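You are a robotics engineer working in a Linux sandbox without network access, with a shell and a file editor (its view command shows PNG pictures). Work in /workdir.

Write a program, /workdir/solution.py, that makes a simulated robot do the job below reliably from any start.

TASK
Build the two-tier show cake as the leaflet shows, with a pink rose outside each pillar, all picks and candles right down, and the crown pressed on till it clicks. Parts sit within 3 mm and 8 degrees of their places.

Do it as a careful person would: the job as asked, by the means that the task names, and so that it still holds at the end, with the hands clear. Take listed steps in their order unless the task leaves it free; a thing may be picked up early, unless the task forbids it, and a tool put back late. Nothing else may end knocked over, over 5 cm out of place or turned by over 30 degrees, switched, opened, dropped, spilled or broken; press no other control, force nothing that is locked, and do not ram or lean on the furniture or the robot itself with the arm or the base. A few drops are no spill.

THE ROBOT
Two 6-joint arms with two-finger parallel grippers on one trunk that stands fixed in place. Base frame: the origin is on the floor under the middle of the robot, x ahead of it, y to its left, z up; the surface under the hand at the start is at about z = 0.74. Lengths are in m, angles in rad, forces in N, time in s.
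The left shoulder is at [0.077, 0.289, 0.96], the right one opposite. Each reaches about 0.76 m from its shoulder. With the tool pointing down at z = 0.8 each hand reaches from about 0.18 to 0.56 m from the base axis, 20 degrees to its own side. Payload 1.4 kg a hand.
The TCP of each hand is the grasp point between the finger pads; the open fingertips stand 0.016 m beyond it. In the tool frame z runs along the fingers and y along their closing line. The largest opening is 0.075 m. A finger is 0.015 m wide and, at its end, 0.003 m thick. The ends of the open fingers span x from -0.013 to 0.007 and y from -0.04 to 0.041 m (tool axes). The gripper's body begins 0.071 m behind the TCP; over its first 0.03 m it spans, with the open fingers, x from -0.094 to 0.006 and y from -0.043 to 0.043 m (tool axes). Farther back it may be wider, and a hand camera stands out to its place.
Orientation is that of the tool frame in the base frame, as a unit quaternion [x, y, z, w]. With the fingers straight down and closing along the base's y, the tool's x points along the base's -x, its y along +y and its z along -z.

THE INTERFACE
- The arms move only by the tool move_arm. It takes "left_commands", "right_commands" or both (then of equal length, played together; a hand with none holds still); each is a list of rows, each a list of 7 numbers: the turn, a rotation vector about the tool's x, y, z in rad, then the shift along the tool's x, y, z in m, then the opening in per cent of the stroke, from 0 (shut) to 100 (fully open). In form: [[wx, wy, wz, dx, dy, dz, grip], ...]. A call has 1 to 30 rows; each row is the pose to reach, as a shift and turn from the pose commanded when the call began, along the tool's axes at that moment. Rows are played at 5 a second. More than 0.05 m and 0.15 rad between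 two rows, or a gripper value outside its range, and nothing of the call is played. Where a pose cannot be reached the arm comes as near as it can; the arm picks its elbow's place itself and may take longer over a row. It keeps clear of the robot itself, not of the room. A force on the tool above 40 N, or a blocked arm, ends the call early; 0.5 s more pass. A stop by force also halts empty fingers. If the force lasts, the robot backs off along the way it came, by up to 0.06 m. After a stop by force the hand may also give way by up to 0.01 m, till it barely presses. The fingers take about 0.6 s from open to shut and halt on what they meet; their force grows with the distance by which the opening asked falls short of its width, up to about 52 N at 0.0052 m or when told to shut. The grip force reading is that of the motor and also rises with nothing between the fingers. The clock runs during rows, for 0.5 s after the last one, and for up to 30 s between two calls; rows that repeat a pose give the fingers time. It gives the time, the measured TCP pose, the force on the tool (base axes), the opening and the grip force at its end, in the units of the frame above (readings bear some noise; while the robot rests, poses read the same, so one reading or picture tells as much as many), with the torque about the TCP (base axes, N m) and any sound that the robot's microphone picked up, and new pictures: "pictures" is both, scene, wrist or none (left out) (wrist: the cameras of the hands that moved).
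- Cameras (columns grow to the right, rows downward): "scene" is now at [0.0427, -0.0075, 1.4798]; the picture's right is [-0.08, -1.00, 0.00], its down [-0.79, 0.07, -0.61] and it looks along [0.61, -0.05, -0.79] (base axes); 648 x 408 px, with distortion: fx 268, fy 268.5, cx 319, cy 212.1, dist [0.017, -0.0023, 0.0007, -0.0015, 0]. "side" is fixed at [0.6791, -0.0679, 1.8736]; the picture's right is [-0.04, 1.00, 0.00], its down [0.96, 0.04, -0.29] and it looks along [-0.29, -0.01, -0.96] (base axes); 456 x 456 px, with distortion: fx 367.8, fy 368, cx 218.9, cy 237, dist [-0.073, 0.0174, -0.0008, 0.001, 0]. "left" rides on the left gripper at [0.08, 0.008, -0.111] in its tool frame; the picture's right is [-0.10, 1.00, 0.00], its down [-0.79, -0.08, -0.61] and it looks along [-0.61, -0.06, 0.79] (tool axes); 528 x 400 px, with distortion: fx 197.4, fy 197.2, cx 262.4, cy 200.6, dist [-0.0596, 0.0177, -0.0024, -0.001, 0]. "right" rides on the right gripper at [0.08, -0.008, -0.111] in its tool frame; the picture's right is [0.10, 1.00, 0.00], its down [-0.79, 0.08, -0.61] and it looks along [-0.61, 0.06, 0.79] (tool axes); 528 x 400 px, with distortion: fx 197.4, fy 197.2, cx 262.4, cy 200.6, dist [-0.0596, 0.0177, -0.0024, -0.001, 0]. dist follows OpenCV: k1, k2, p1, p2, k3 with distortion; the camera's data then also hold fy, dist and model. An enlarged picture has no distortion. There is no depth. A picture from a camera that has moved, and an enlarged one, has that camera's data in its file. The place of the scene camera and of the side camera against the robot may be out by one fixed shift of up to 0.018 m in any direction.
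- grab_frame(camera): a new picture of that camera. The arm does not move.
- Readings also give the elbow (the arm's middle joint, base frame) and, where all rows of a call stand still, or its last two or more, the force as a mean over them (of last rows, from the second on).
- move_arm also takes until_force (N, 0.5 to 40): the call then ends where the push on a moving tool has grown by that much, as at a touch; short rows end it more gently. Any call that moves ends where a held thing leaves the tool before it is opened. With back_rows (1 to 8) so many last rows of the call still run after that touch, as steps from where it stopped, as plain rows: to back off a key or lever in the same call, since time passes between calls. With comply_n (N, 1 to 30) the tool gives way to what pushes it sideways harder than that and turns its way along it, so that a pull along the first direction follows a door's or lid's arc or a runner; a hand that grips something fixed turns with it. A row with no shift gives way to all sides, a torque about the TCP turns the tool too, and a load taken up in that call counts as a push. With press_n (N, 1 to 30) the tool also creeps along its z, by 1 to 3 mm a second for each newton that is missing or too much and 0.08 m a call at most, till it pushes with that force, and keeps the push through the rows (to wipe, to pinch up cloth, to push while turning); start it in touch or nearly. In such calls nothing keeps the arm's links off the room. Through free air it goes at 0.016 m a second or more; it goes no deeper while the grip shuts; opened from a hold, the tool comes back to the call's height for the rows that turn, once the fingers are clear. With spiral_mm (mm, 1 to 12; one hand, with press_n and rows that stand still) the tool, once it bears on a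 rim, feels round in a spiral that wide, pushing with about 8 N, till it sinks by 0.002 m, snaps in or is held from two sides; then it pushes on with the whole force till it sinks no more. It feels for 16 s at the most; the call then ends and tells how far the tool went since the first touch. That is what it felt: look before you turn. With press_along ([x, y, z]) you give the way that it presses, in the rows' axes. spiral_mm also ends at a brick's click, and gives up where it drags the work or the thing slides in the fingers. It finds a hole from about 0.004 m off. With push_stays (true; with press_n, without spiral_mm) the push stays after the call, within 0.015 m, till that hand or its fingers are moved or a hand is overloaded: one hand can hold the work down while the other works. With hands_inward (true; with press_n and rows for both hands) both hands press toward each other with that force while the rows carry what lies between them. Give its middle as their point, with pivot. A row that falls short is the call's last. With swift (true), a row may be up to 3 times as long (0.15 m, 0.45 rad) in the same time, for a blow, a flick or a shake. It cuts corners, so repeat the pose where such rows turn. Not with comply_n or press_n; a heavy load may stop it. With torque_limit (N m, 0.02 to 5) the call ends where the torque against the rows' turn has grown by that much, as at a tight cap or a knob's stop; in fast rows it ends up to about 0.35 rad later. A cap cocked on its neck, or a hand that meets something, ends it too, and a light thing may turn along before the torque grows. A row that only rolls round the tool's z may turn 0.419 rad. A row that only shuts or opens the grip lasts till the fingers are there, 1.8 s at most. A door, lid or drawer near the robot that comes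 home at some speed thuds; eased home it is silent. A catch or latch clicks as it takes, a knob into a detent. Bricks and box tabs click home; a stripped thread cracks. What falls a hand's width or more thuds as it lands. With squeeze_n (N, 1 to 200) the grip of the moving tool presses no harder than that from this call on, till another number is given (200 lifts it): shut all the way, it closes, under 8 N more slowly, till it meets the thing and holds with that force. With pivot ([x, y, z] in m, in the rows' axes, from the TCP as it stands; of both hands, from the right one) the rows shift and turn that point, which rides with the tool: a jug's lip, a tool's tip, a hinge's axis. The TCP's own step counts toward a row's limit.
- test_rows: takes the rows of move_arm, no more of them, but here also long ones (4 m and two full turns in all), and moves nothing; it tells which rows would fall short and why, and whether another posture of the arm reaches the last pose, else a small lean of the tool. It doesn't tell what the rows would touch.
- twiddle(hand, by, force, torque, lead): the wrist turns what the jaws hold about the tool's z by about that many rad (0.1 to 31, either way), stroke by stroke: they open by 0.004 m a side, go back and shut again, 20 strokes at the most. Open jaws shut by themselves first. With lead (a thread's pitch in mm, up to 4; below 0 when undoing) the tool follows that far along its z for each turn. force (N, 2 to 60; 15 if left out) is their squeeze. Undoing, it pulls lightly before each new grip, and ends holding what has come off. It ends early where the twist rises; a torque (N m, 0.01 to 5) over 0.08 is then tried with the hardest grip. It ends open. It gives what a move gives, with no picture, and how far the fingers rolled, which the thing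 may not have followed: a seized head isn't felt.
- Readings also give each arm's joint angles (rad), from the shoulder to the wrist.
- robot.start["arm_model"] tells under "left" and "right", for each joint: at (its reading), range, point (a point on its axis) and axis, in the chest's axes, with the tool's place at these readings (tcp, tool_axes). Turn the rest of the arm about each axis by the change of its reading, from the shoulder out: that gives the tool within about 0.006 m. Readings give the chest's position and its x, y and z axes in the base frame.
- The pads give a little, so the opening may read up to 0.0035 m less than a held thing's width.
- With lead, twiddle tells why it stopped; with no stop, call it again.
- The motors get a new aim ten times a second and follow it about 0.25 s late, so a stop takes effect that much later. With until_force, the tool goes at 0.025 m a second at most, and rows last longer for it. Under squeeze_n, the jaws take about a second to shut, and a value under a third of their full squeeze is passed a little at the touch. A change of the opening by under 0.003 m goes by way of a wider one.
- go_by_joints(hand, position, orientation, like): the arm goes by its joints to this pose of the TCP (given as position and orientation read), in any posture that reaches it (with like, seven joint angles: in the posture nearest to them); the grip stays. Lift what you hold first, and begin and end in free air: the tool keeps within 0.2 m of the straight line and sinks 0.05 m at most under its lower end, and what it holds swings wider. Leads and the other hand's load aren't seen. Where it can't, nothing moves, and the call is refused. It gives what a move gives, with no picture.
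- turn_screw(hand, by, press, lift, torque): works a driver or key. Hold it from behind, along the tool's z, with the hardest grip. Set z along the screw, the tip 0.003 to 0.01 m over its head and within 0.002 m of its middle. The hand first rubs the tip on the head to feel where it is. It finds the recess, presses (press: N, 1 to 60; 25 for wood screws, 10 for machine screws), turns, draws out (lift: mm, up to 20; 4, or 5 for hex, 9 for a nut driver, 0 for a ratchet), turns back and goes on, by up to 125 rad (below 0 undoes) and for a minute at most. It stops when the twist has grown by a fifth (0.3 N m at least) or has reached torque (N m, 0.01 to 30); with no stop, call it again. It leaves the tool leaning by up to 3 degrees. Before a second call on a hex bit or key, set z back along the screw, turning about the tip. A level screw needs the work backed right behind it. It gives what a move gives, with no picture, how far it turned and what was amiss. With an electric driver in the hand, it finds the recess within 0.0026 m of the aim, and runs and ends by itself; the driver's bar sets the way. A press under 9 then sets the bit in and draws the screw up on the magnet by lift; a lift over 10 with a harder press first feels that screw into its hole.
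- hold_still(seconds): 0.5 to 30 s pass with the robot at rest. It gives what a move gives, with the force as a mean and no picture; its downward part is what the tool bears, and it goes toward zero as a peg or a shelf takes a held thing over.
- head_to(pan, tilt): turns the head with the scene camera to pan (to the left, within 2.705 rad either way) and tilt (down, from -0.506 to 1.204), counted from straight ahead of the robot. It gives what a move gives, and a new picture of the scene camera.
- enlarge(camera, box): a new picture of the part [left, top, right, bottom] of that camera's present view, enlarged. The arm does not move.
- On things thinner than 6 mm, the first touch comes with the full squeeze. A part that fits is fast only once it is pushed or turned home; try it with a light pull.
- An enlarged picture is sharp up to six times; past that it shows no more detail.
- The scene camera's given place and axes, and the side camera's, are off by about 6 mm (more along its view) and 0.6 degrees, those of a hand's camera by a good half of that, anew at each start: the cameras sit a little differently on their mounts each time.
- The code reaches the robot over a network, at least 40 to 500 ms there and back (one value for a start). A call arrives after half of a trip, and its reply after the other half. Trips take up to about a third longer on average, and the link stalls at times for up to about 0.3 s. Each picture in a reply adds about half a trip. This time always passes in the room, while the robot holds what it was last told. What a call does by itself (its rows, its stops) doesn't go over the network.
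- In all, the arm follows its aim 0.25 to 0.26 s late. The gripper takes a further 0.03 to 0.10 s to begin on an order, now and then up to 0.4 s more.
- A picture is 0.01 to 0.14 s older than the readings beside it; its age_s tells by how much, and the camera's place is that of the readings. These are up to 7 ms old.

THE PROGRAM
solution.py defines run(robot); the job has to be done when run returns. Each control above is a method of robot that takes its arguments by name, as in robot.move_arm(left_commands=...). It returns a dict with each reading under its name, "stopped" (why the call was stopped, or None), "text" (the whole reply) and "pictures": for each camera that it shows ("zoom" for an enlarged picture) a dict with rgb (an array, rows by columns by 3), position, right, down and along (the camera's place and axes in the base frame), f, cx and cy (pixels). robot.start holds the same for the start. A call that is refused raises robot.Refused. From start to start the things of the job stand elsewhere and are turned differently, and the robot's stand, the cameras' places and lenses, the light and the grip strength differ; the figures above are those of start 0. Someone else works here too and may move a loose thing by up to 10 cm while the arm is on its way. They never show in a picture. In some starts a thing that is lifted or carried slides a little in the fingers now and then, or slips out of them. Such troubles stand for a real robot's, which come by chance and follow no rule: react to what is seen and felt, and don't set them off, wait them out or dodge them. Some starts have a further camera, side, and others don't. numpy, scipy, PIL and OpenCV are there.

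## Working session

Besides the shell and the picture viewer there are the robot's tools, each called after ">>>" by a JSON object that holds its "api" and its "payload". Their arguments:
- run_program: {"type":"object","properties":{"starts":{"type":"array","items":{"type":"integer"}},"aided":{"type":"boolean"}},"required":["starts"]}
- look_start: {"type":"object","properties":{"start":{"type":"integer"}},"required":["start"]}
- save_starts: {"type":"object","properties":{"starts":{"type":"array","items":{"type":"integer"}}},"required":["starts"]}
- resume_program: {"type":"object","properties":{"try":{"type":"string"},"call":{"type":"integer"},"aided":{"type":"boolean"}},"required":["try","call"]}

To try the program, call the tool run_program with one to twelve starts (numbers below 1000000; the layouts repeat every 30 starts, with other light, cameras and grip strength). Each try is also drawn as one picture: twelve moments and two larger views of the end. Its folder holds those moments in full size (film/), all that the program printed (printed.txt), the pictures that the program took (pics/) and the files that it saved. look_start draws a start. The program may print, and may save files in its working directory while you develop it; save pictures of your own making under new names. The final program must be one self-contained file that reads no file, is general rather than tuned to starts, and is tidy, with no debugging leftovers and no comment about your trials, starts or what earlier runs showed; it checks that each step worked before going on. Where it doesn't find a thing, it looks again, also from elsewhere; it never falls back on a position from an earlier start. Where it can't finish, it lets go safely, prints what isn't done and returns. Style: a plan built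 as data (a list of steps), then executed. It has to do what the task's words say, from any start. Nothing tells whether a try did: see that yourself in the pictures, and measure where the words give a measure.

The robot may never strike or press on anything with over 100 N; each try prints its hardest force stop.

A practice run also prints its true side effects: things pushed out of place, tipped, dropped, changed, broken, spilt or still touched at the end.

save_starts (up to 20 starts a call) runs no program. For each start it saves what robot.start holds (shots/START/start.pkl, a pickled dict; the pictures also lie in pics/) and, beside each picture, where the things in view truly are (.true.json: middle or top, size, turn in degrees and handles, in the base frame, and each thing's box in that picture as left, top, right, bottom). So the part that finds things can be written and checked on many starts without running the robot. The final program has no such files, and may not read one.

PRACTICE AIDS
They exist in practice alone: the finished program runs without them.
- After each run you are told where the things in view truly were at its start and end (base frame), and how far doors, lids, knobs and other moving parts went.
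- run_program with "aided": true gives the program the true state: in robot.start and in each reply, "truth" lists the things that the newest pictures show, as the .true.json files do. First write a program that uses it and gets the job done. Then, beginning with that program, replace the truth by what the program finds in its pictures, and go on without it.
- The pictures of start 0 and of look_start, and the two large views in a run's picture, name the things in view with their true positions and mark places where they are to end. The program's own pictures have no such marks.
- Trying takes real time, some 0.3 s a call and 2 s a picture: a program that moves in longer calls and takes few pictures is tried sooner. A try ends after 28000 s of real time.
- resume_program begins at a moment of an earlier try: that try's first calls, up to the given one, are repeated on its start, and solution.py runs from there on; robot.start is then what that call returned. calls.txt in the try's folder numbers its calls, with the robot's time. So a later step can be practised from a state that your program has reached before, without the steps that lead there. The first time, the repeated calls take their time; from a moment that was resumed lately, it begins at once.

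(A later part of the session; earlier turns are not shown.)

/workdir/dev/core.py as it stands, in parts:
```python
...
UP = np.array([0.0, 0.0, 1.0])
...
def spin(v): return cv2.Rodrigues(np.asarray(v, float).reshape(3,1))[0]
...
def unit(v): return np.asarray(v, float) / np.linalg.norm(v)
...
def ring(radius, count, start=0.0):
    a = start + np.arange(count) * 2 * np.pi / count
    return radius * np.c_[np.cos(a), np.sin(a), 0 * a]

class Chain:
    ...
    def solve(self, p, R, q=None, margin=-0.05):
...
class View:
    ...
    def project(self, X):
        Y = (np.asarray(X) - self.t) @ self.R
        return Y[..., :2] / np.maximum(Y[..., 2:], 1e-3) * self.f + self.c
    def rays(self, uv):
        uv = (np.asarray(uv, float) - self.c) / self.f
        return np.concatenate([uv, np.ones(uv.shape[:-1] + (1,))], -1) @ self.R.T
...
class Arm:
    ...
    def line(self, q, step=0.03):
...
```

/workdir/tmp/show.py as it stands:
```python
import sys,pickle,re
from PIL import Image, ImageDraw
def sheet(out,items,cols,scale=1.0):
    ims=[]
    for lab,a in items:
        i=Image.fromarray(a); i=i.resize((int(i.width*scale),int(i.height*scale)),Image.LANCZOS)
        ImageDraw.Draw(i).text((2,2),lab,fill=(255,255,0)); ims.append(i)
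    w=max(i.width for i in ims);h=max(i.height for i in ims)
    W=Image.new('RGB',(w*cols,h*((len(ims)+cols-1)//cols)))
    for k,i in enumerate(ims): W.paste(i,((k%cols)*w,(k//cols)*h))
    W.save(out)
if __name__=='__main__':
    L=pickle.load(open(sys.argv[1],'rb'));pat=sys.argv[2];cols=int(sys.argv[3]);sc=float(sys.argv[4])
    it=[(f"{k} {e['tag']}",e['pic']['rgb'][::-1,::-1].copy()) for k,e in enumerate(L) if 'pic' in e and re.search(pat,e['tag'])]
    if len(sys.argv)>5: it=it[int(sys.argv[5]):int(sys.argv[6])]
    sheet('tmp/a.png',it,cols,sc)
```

View /workdir/tmp/a.png

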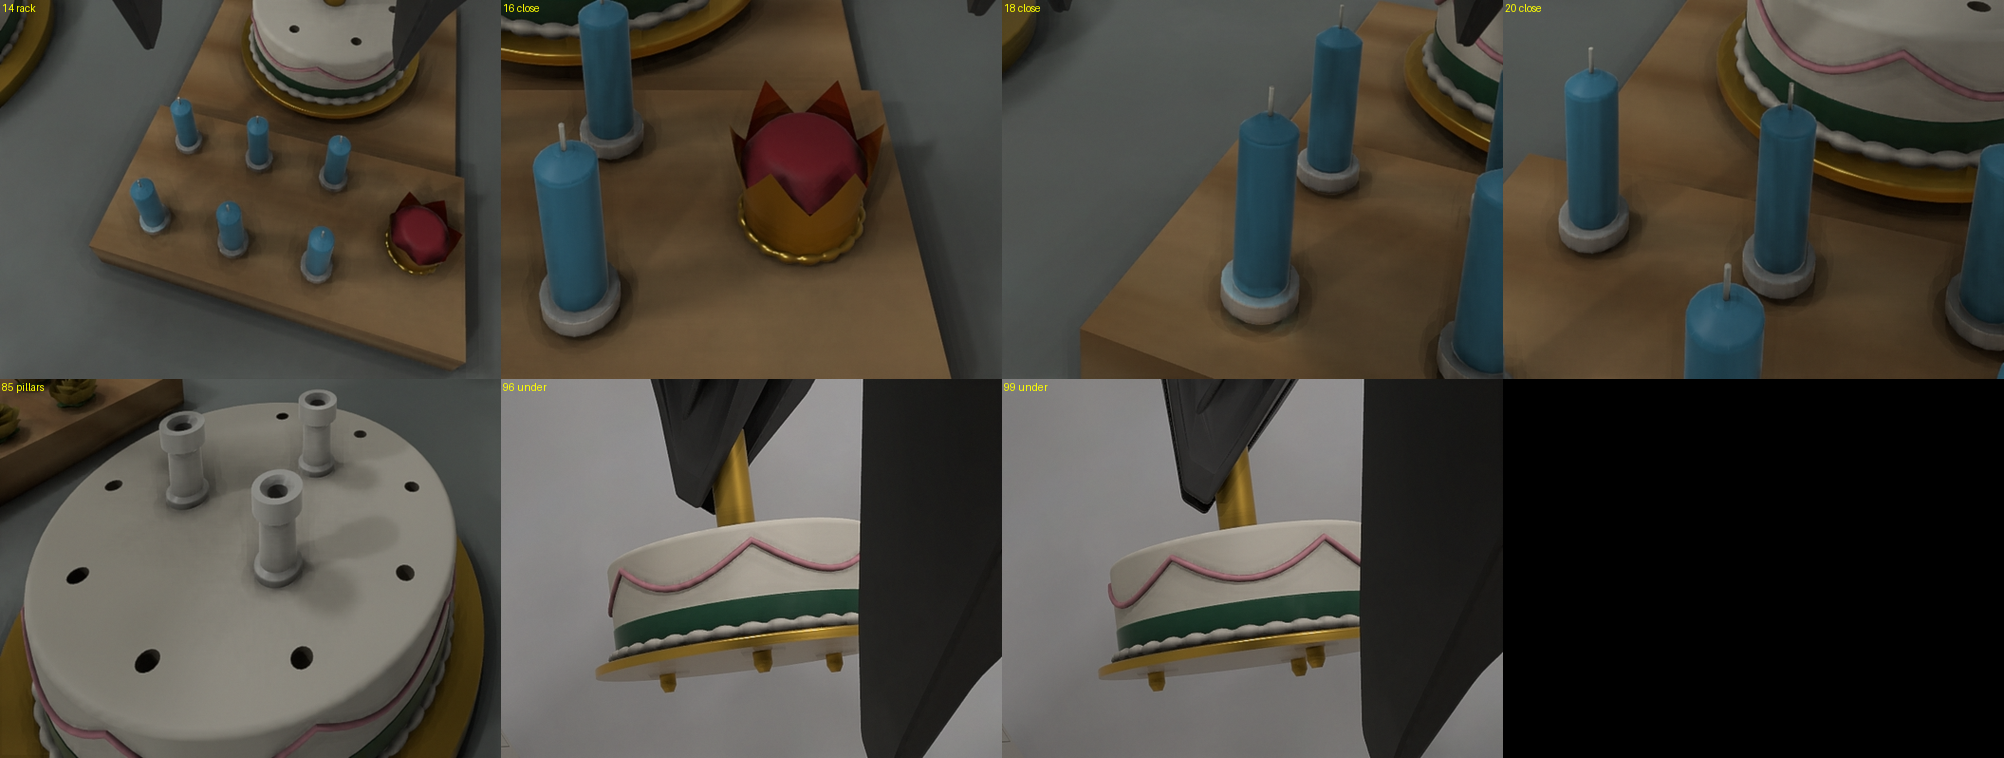

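```bash
cd /workdir; cat > tmp/fitter.py <<'EOF'
import sys;sys.path.insert(0,'dev');sys.path.insert(0,'tmp')
from core import *
from show import sheet
def contour(profile, eye):
    """Points and directions of the outline of a turned shape, in its own frame, seen from eye."""
    z, r = np.array(profile, float).T / 1000
    s = np.r_[0, np.cumsum(np.hypot(np.diff(z), np.diff(r)))]
    at = np.unique(np.r_[s, np.arange(0, s[-1], 0.001)].round(5))
    mesh = np.interp(at, s, r)[:, None, None] * ring(1, 48) + np.interp(at, s, z)[:, None, None] * UP
    turned = np.roll(mesh, -1, 1)
    normal = np.cross(turned[1:] - mesh[:-1], mesh[1:] - turned[:-1])
    front = (normal * (eye - mesh[:-1])).sum(2) > 0
    level, upright = front[1:] != front[:-1], front != np.roll(front, 1, 1)
    a = np.vstack([mesh[1:-1][level], mesh[:-1][upright]])
    b = np.vstack([turned[1:-1][level], mesh[1:][upright]])
    mid = (a + b) / 2
    sight = mid + np.linspace(0.002, 0.03, 15)[:, None, None] * unit(eye)
    hidden = np.hypot(sight[..., 0], sight[..., 1]) < np.interp(sight[..., 2], z, r) - 0.0003
    keep = ~hidden.any(0)
    return mid[keep], (b - a)[keep]
def load(path,pat):
    import re
    return [(k,e,View(e['pic'],e['R'],e['t'])) for k,e in enumerate(pickle.load(open(path,'rb'))) if 'R' in e and re.search(pat,e['tag'])]
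def draw(v,X,img=None,col=(255,0,0),S=1):
    img=cv2.resize(v.rgb,None,fx=S,fy=S,interpolation=cv2.INTER_CUBIC) if img is None else img
    for u in (v.project(X)+0.5)*S-0.5: cv2.circle(img,tuple(int(round(x*16)) for x in u),12,col,-1,cv2.LINE_AA,4)
    return img
def tri(vs,uvs):
    A=np.zeros((3,3));b=np.zeros(3)
    for v,uv in zip(vs,uvs):
        d=unit(v.rays(uv));M=np.eye(3)-np.outer(d,d);A+=M;b+=M@v.t
    X=np.linalg.solve(A,b);return X,[np.linalg.norm(v.project(X)-uv).round(1) for v,uv in zip(vs,uvs)]
def rectify(v,foot,axis=UP,w=0.025,z0=-0.01,z1=0.09,res=0.0001):
    side=unit(np.cross(foot-v.t,axis))
    a,b=np.meshgrid(np.arange(-w,w,res),np.arange(z1,z0,-res))
    uv=v.project(foot+a[...,None]*side+b[...,None]*axis).astype(np.float32)
    img=cv2.remap(v.rgb,uv[...,0],uv[...,1],cv2.INTER_CUBIC)
    img=np.clip(img*1.5,0,255).astype(np.uint8)
    for z in np.arange(0,z1,0.005):
        y=int((z1-z)/res);cv2.line(img,(0,y),(25,y),(255,255,0),1);cv2.putText(img,'%d'%round(z*1000),(28,y+4),0,0.4,(255,255,0))
    for x in np.arange(-w,w,0.005):
        c=int(round((x+w)/res));cv2.line(img,(c,img.shape[0]-20),(c,img.shape[0]),(255,255,0),1)
    return img
if __name__=='__main__':
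    L=load('runs/013_start0/log.pkl','^(rack|close)$')
    V=[v for _,_,v in L]
    f=lambda x,y,c:np.array([527-(x-c*501)/0.95,399-y/0.95])
    print('wick tip',tri([V[0],V[2]],[f(139,177,0),f(1271,87,2)]))
    print('wick tip2',tri([V[0],V[2],V[3]],[f(178,97,0),f(1341,5,2),f(1591,47,3)]))
    print('wick tip3',tri([V[0],V[1]],[f(322,226,0),f(561,123,1)]))
    print('block corner',tri([V[0],V[2]],[f(90,244,0),f(1081,328,2)]))
    print('crown point',tri([V[0],V[1]],[f(410,192,0),f(765,81,1)]),tri([V[0],V[1]],[f(449,203,0),f(838,81,1)]))
EOF
python3 tmp/fitter.py; python3 tmp/show.py runs/013_start0/log.pkl '^p(above|at|lift|hover|done)' 5 0.75
```

```text
wick tip (array([ 0.361 , -0.2648,  0.8141]), [np.float64(3.4), np.float64(8.4)])
wick tip2 (array([ 0.4062, -0.2733,  0.8153]), [np.float64(2.3), np.float64(8.3), np.float64(4.2)])
wick tip3 (array([ 0.3478, -0.3521,  0.8117]), [np.float64(0.2), np.float64(0.6)])
block corner (array([ 0.3435, -0.2344,  0.7668]), [np.float64(3.5), np.float64(9.0)])
crown point (array([ 0.3758, -0.397 ,  0.7937]), [np.float64(0.3), np.float64(0.7)]) (array([ 0.3713, -0.4143,  0.7953]), [np.float64(2.3), np.float64(4.5)])
```

View /workdir/tmp/a.png

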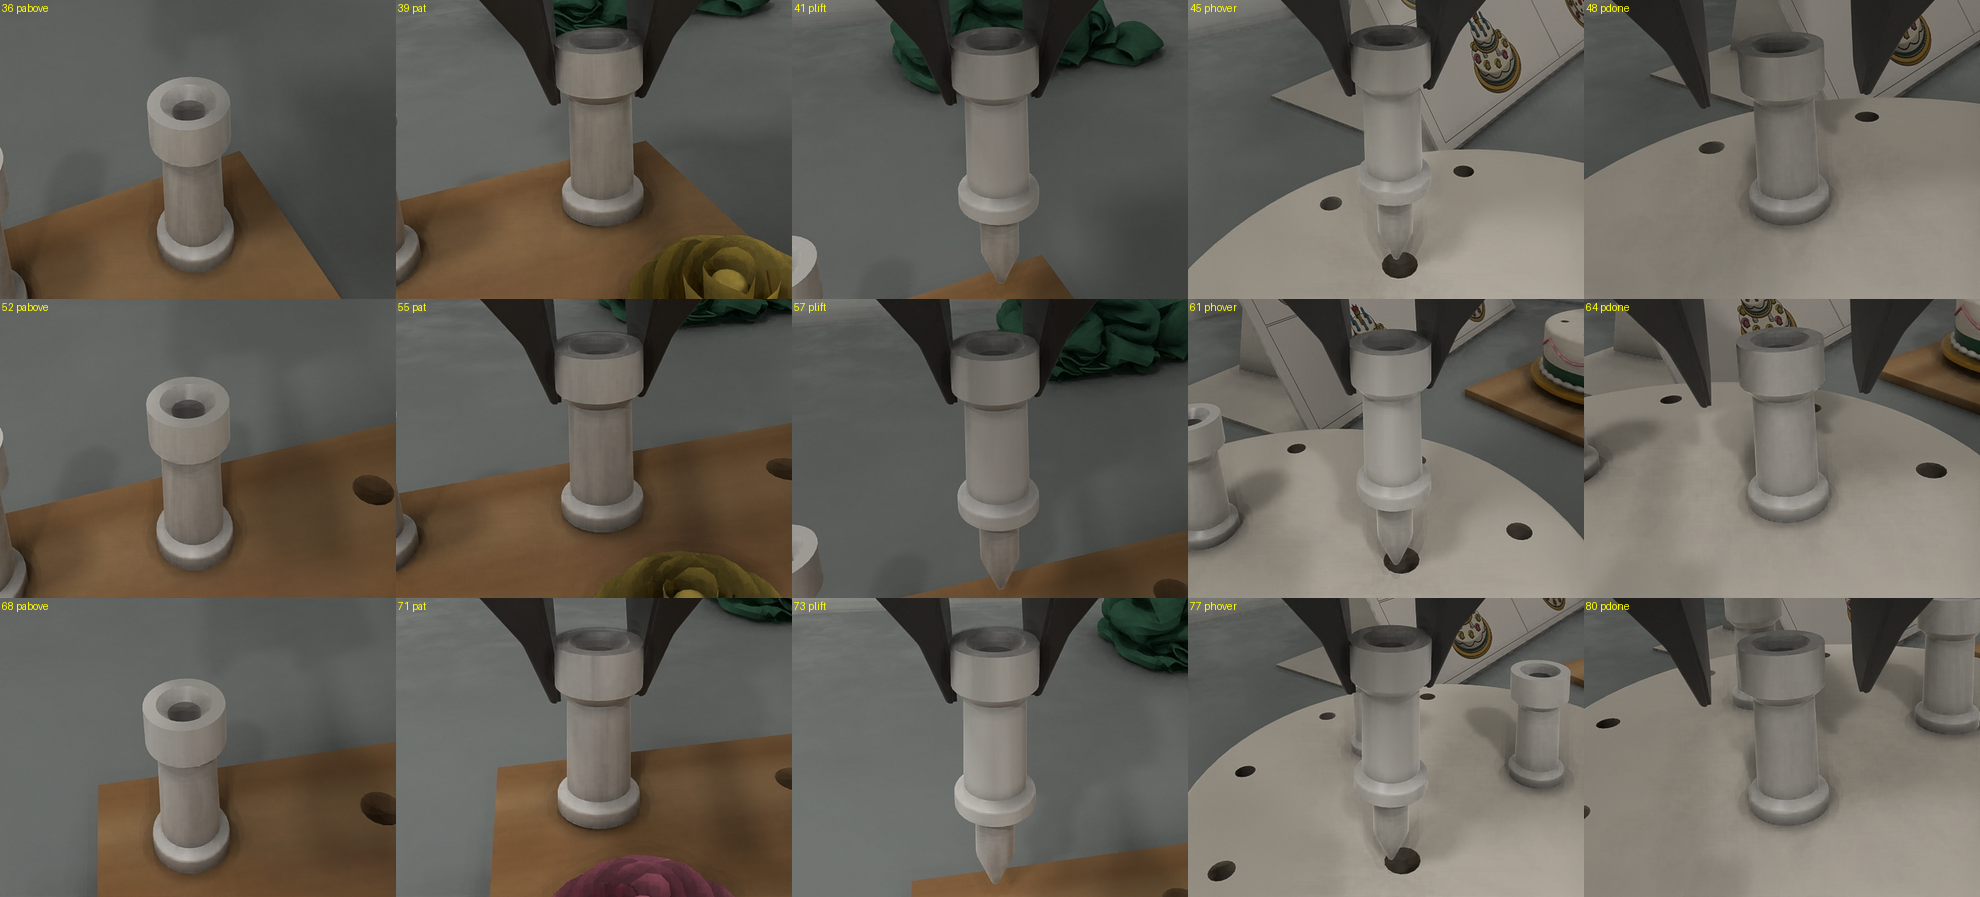

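```bash
cd /workdir; cat > tmp/fit2.py <<'EOF'
import sys;sys.path.insert(0,'tmp')
from fitter import *
import time
def edge_field(view, sigma):
    img = cv2.GaussianBlur(np.log(view.rgb.astype(np.float32) + 12), (0, 0), sigma)
    gx, gy = (cv2.Sobel(img, -1, *d, scale=np.hypot(sigma, 1.0) * 2.5 / 8) for d in ((1, 0), (0, 1)))
    xx, yy, xy = (gx * gx).mean(2), (gy * gy).mean(2), (gx * gy).mean(2)
    size = 2 * int(2 * sigma) + 3
    peak = cv2.dilate(xx + yy, np.ones((size, size), np.uint8))
    return np.dstack([xx - yy, 2 * xy, xx + yy]) / (peak + 0.04 ** 2)[..., None]
def edge_match(field, uv, along):
    f = cv2.remap(field, uv.astype(np.float32), None, cv2.INTER_LINEAR)
    a = 2 * np.arctan2(along[:, 1], along[:, 0])
    return np.maximum(-2 * (f[..., 0] * np.cos(a) + f[..., 1] * np.sin(a)) - f[..., 2], 0)
def fit(view, profile, foot, R, spread, pivot=0.0, above=-1, weight=0.02):
    """spread: 3 shifts, 2 tilts in the axes R."""
    rng = np.random.default_rng(0)
    spread=np.array(spread,float)
    mean, cov = np.zeros(5), np.diag(spread ** 2)
    px = view.f / np.linalg.norm(foot - view.t)
    centre = foot + R[:, 2] * pivot
    def place(x): 
        Rx = R @ spin([*x[3:], 0]); return centre + R @ x[:3] - Rx[:, 2] * pivot, Rx
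    for blur, counts in ((0.0005, (3000, 600, 400)), (0.00015, (400, 300, 300, 300))):
        field = edge_field(view, max(1.0, blur * px))
        f, Rx = place(mean)
        P, D = contour(profile, (view.t - f) @ Rx)
        keep = P[:, 2] > above; P, D = P[keep], D[keep]
        length = np.linalg.norm(D, axis=1)
        along = view.project(f + (P + D) @ Rx.T) - view.project(f + P @ Rx.T)
        w = np.linalg.norm(along, axis=1); w /= w.sum()
        Q = P - UP * pivot
        for n in counts:
            x = rng.multivariate_normal(mean, cov, n); x[0] = mean
            turns = Rotation.from_rotvec(np.c_[x[:, 3:], np.zeros(n)]).as_matrix()
            X = centre + (Q @ turns.transpose(0, 2, 1) + x[:, None, :3]) @ R.T
            m = edge_match(field, view.project(X), along)
            score = m @ w - weight / 2 * ((x / spread) ** 2).sum(1) * 0.25
            best = np.argsort(-score)[:20]
            mean = x[best[0]]; d = x[best] - mean
            cov = 0.8 * d.T @ d / 20 + 0.04 * cov
    f, Rx = place(mean)
    return f, Rx, (m @ w)[best[0]], mean, X[best[0]], m[best[0]]
def overlay(v,X,m,S=1):
    img=draw(v,X[m>0.4],col=(0,255,0),S=S);return draw(v,X[m<=0.4],img,S=S)[::-1,::-1].copy()
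PILLAR=[(0,0),(0,0.8),(10,5.3),(28,5.3),(28,11),(32,11),(34,8.5),(61,8.5),(63,11),(74,11),(74,0)]
if __name__=='__main__':
    out=[]
    T=[[0.547,0.229,.748],[0.539,0.287,.748],[0.531,0.344,.748]];H=[[0.529,-0.01,.778],[0.465,-0.045,.778],[0.466,0.027,.778]]
    for i,(k,e,v) in enumerate(load('runs/013_start0/log.pkl','^p(above|at|lift|hover|done)')):
        t0=time.time();p,R=e['tool'];G=spin(UP*np.arctan2(R[1,2],R[0,2]))
        if e['tag'] in('pabove','pdone'):
            foot=np.array((T if e['tag']=='pabove' else H)[i//5]);r=fit(v,PILLAR,foot,G,[.005,.005,.001,.005,.005],above=0.028)
        else:
            foot=p-UP*0.069;r=fit(v,PILLAR,foot,G,[.002,.002,.002,.04,.04],pivot=0.069,above=0.028 if e['tag']=='pat' else -1)
        print(k,e['tag'],r[0],round(r[2],2),(r[3][:3]*1e3).round(1),np.degrees(r[3][3:]).round(1),round(time.time()-t0,2))
        out.append((str(k),overlay(v,r[4],r[5])[:,120:420]))
    sheet('tmp/a.png',out[:10],5,1.3)
EOF
python3 tmp/fit2.py
```

```text
36 pabove [0.544  0.2319 0.746 ] 0.64 [-3.4  2.4 -2. ] [0.3 0. ] 0.17
39 pat [0.5439 0.2307 0.7467] 0.54 [-3.1 -0.8 -0.5] [1.6 0. ] 0.11
41 plift [0.5435 0.2303 0.7938] 0.55 [-3.3 -0.8 -0.5] [ 1.3 -0.6] 0.14
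45 phover [ 0.5253 -0.0066  0.8124] 0.41 [-3.1 -0.7 -0.7] [ 1.3 -0.7] 0.13
48 pdone [ 0.5282 -0.0094  0.7777] 0.49 [-1.   0.1 -0.3] [0.1 0.1] 0.1
52 pabove [0.5348 0.2891 0.7461] 0.63 [-4.3  2.  -1.9] [0.3 0.2] 0.09
55 pat [0.5398 0.2875 0.7465] 0.44 [-4.  -0.6 -1.8] [ 1.3 -3.6] 0.1
57 plift [0.5342 0.2886 0.7938] 0.53 [-4.4 -0.5 -1.6] [ 1.6 -0.3] 0.13
61 phover [ 0.4615 -0.0403  0.8111] 0.43 [-4.5 -0.6 -1.7] [ 1.6 -0.7] 0.13
64 pdone [ 0.4647 -0.0448  0.7787] 0.43 [-0.4 -0.   0.7] [0. 0.] 0.1
68 pabove [0.5262 0.3471 0.7452] 0.65 [-4.5  3.5 -2.8] [0.5 0.2] 0.1
71 pat [0.5266 0.3466 0.7459] 0.52 [-3.7 -0.7 -1.5] [3.3 0.2] 0.11
73 plift [0.5246 0.3463 0.7931] 0.5 [-4.5 -0.6 -0.8] [ 3.  -0.7] 0.13
77 phover [0.4633 0.0329 0.8112] 0.41 [-4.7 -0.6 -0.9] [ 2.9 -1.5] 0.13
80 pdone [0.4648 0.0281 0.7778] 0.43 [-1.6  0.2 -0.2] [0.1 0.1] 0.1
```

View /workdir/tmp/a.png

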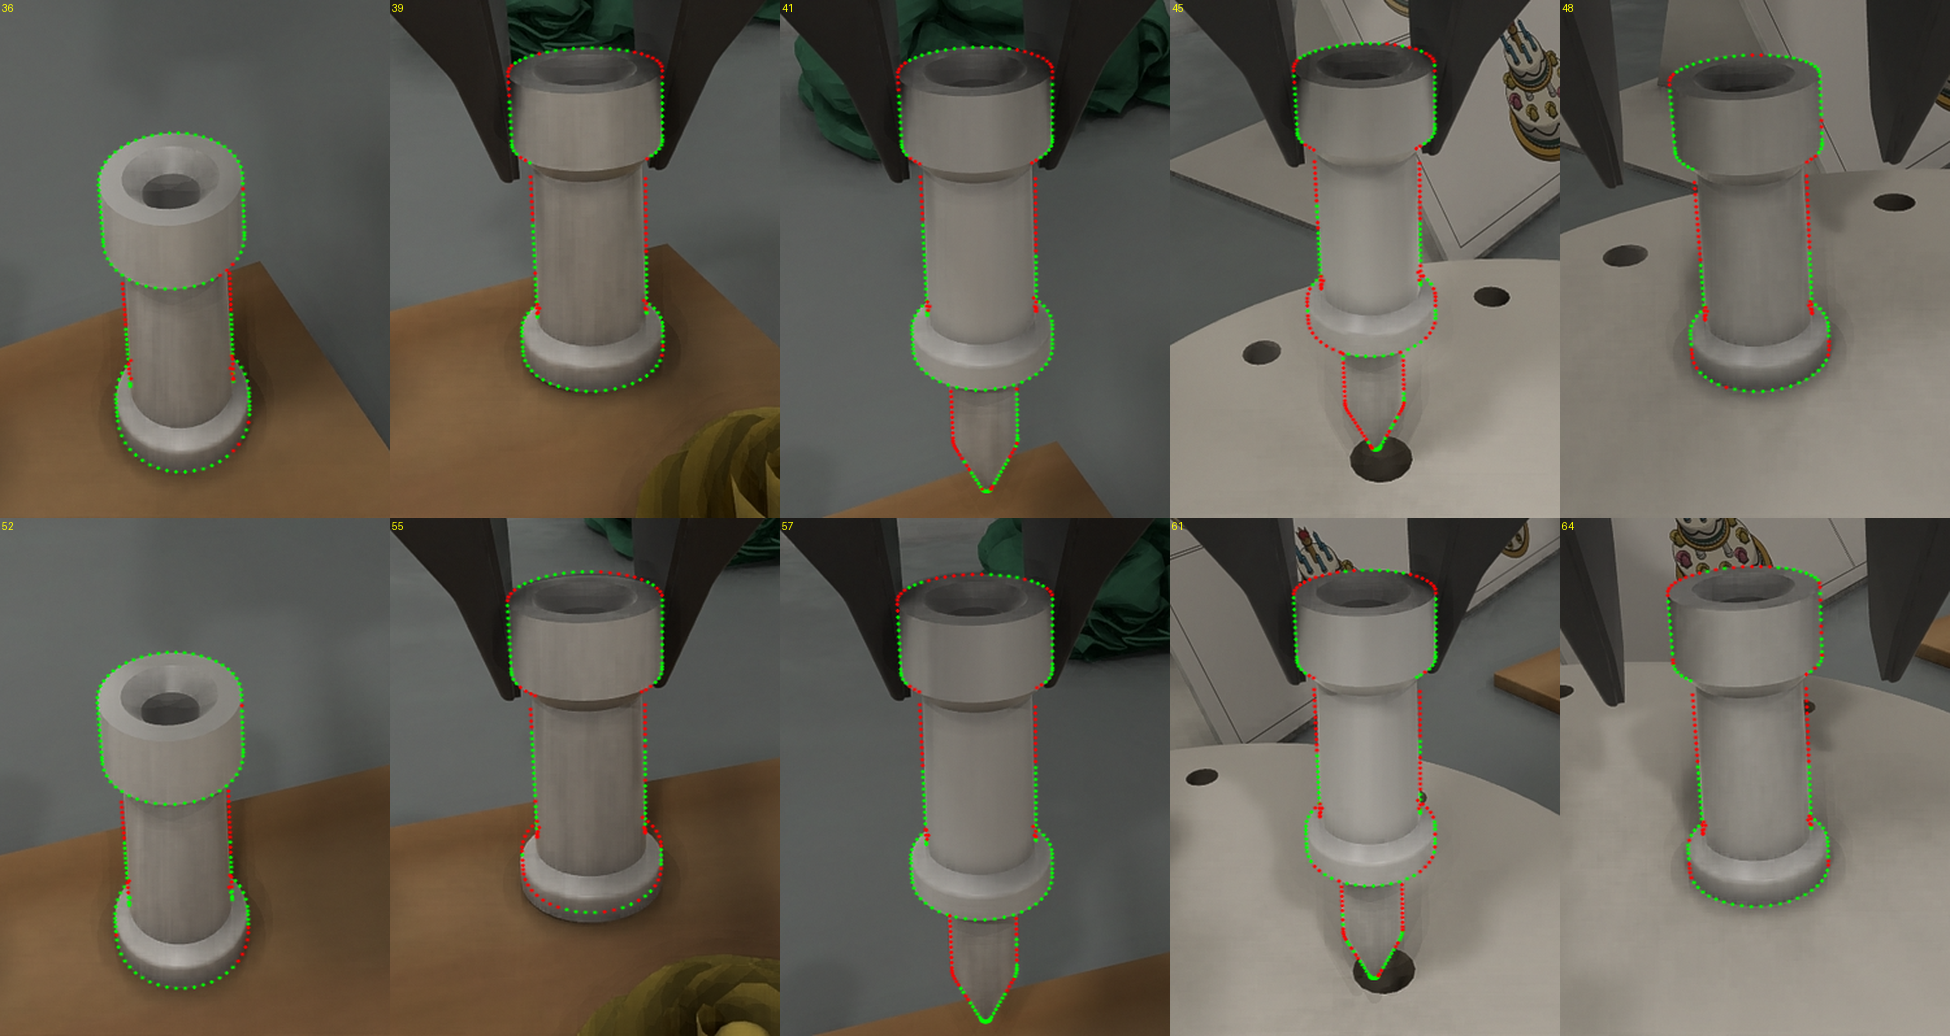

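```bash
cd /workdir; cat > tmp/rect.py <<'EOF'
import sys;sys.path.insert(0,'tmp')
from fitter import *
out=[]
for k,e,v in load('runs/010_start0/log.pkl','^(lifted|released|at)$'):
    p,R=e['tool']
    if k==93: continue
    foot=p-UP*0.05 if e['tag']=='lifted' else {64:[0.49,0.221,0.748],75:[0.55,-0.064,0.778],82:[0.473,0.336,0.748]}[k]
    d=np.array(foot)+UP*0.04-v.t;print(k,'elev',np.degrees(np.arctan2(-d[2],np.hypot(*d[:2]))))
    out.append((str(k),rectify(v,np.array(foot),w=0.02,z1=0.07)))
for k,e,v in load('runs/013_start0/log.pkl','^(close)$')[1:2]:
    out.append((str(k),rectify(v,np.array([0.361,-0.2648,0.748]),w=0.02,z1=0.07)))
sheet('tmp/a.png',out,6,0.85)
EOF
python3 tmp/rect.py
```

```text
64 elev 15.740123240462601
67 elev 16.245718107742345
75 elev 17.226391242543905
82 elev 23.524717982694863
85 elev 23.330923734315736
```

View /workdir/tmp/a.png

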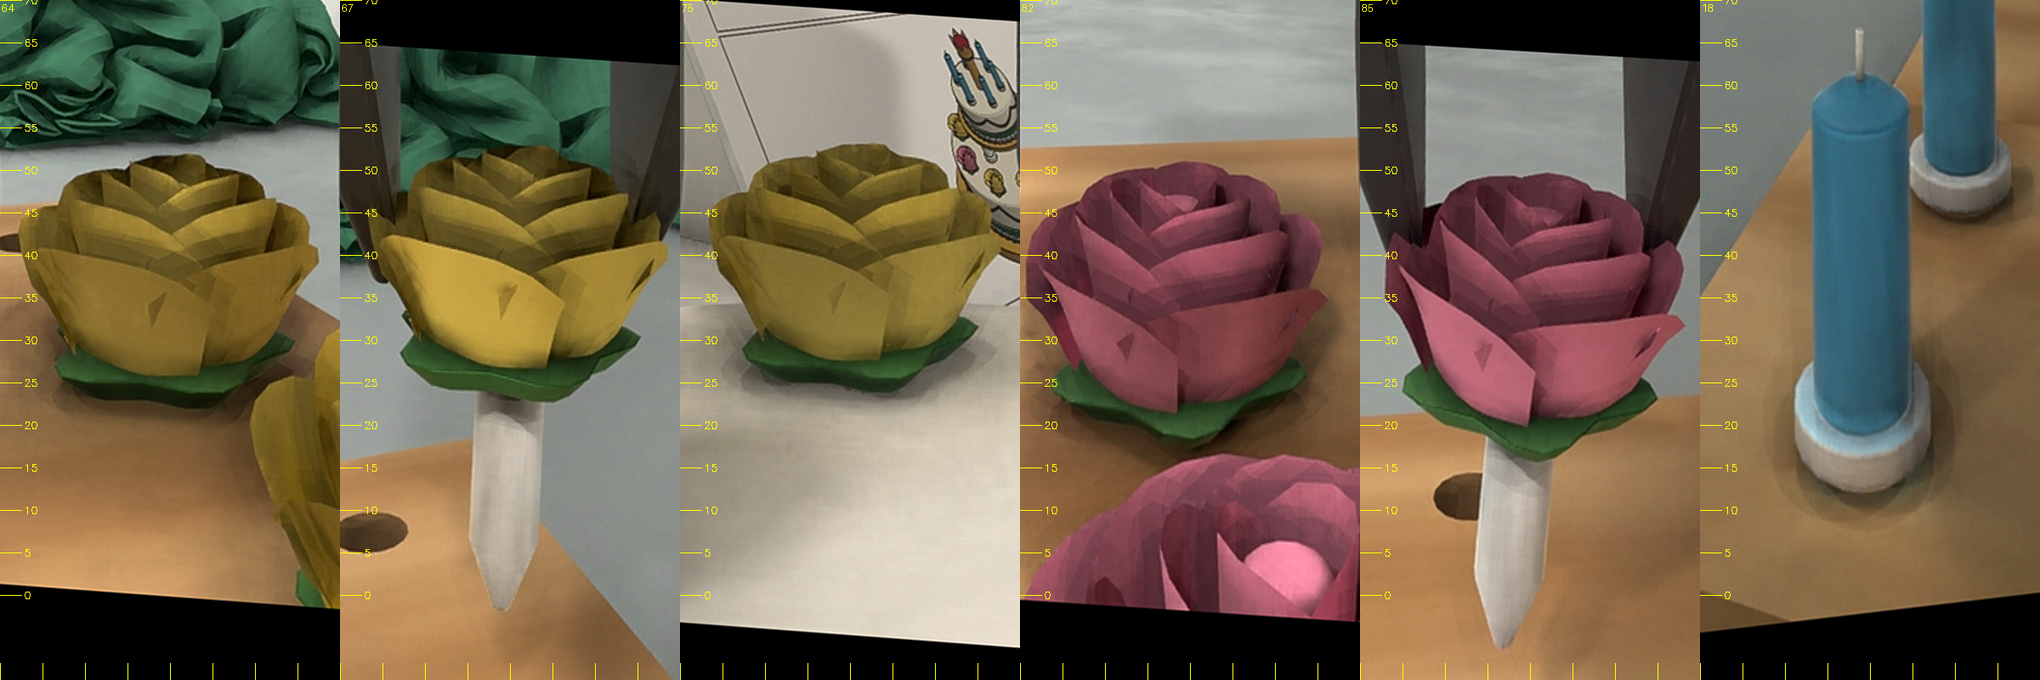

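```bash
cd /workdir; python3 - <<'EOF'
from PIL import Image
W=Image.new('RGB',(400*5,215*6))
for s in range(30):
    i=Image.open(f'shots/{s}/pics/000_scene.png').convert('RGB').crop((120,110,520,325))
    W.paste(i,((s%5)*400,(s//5)*215))
W.save('tmp/a.png')
EOF
```

```text
(no output)
```

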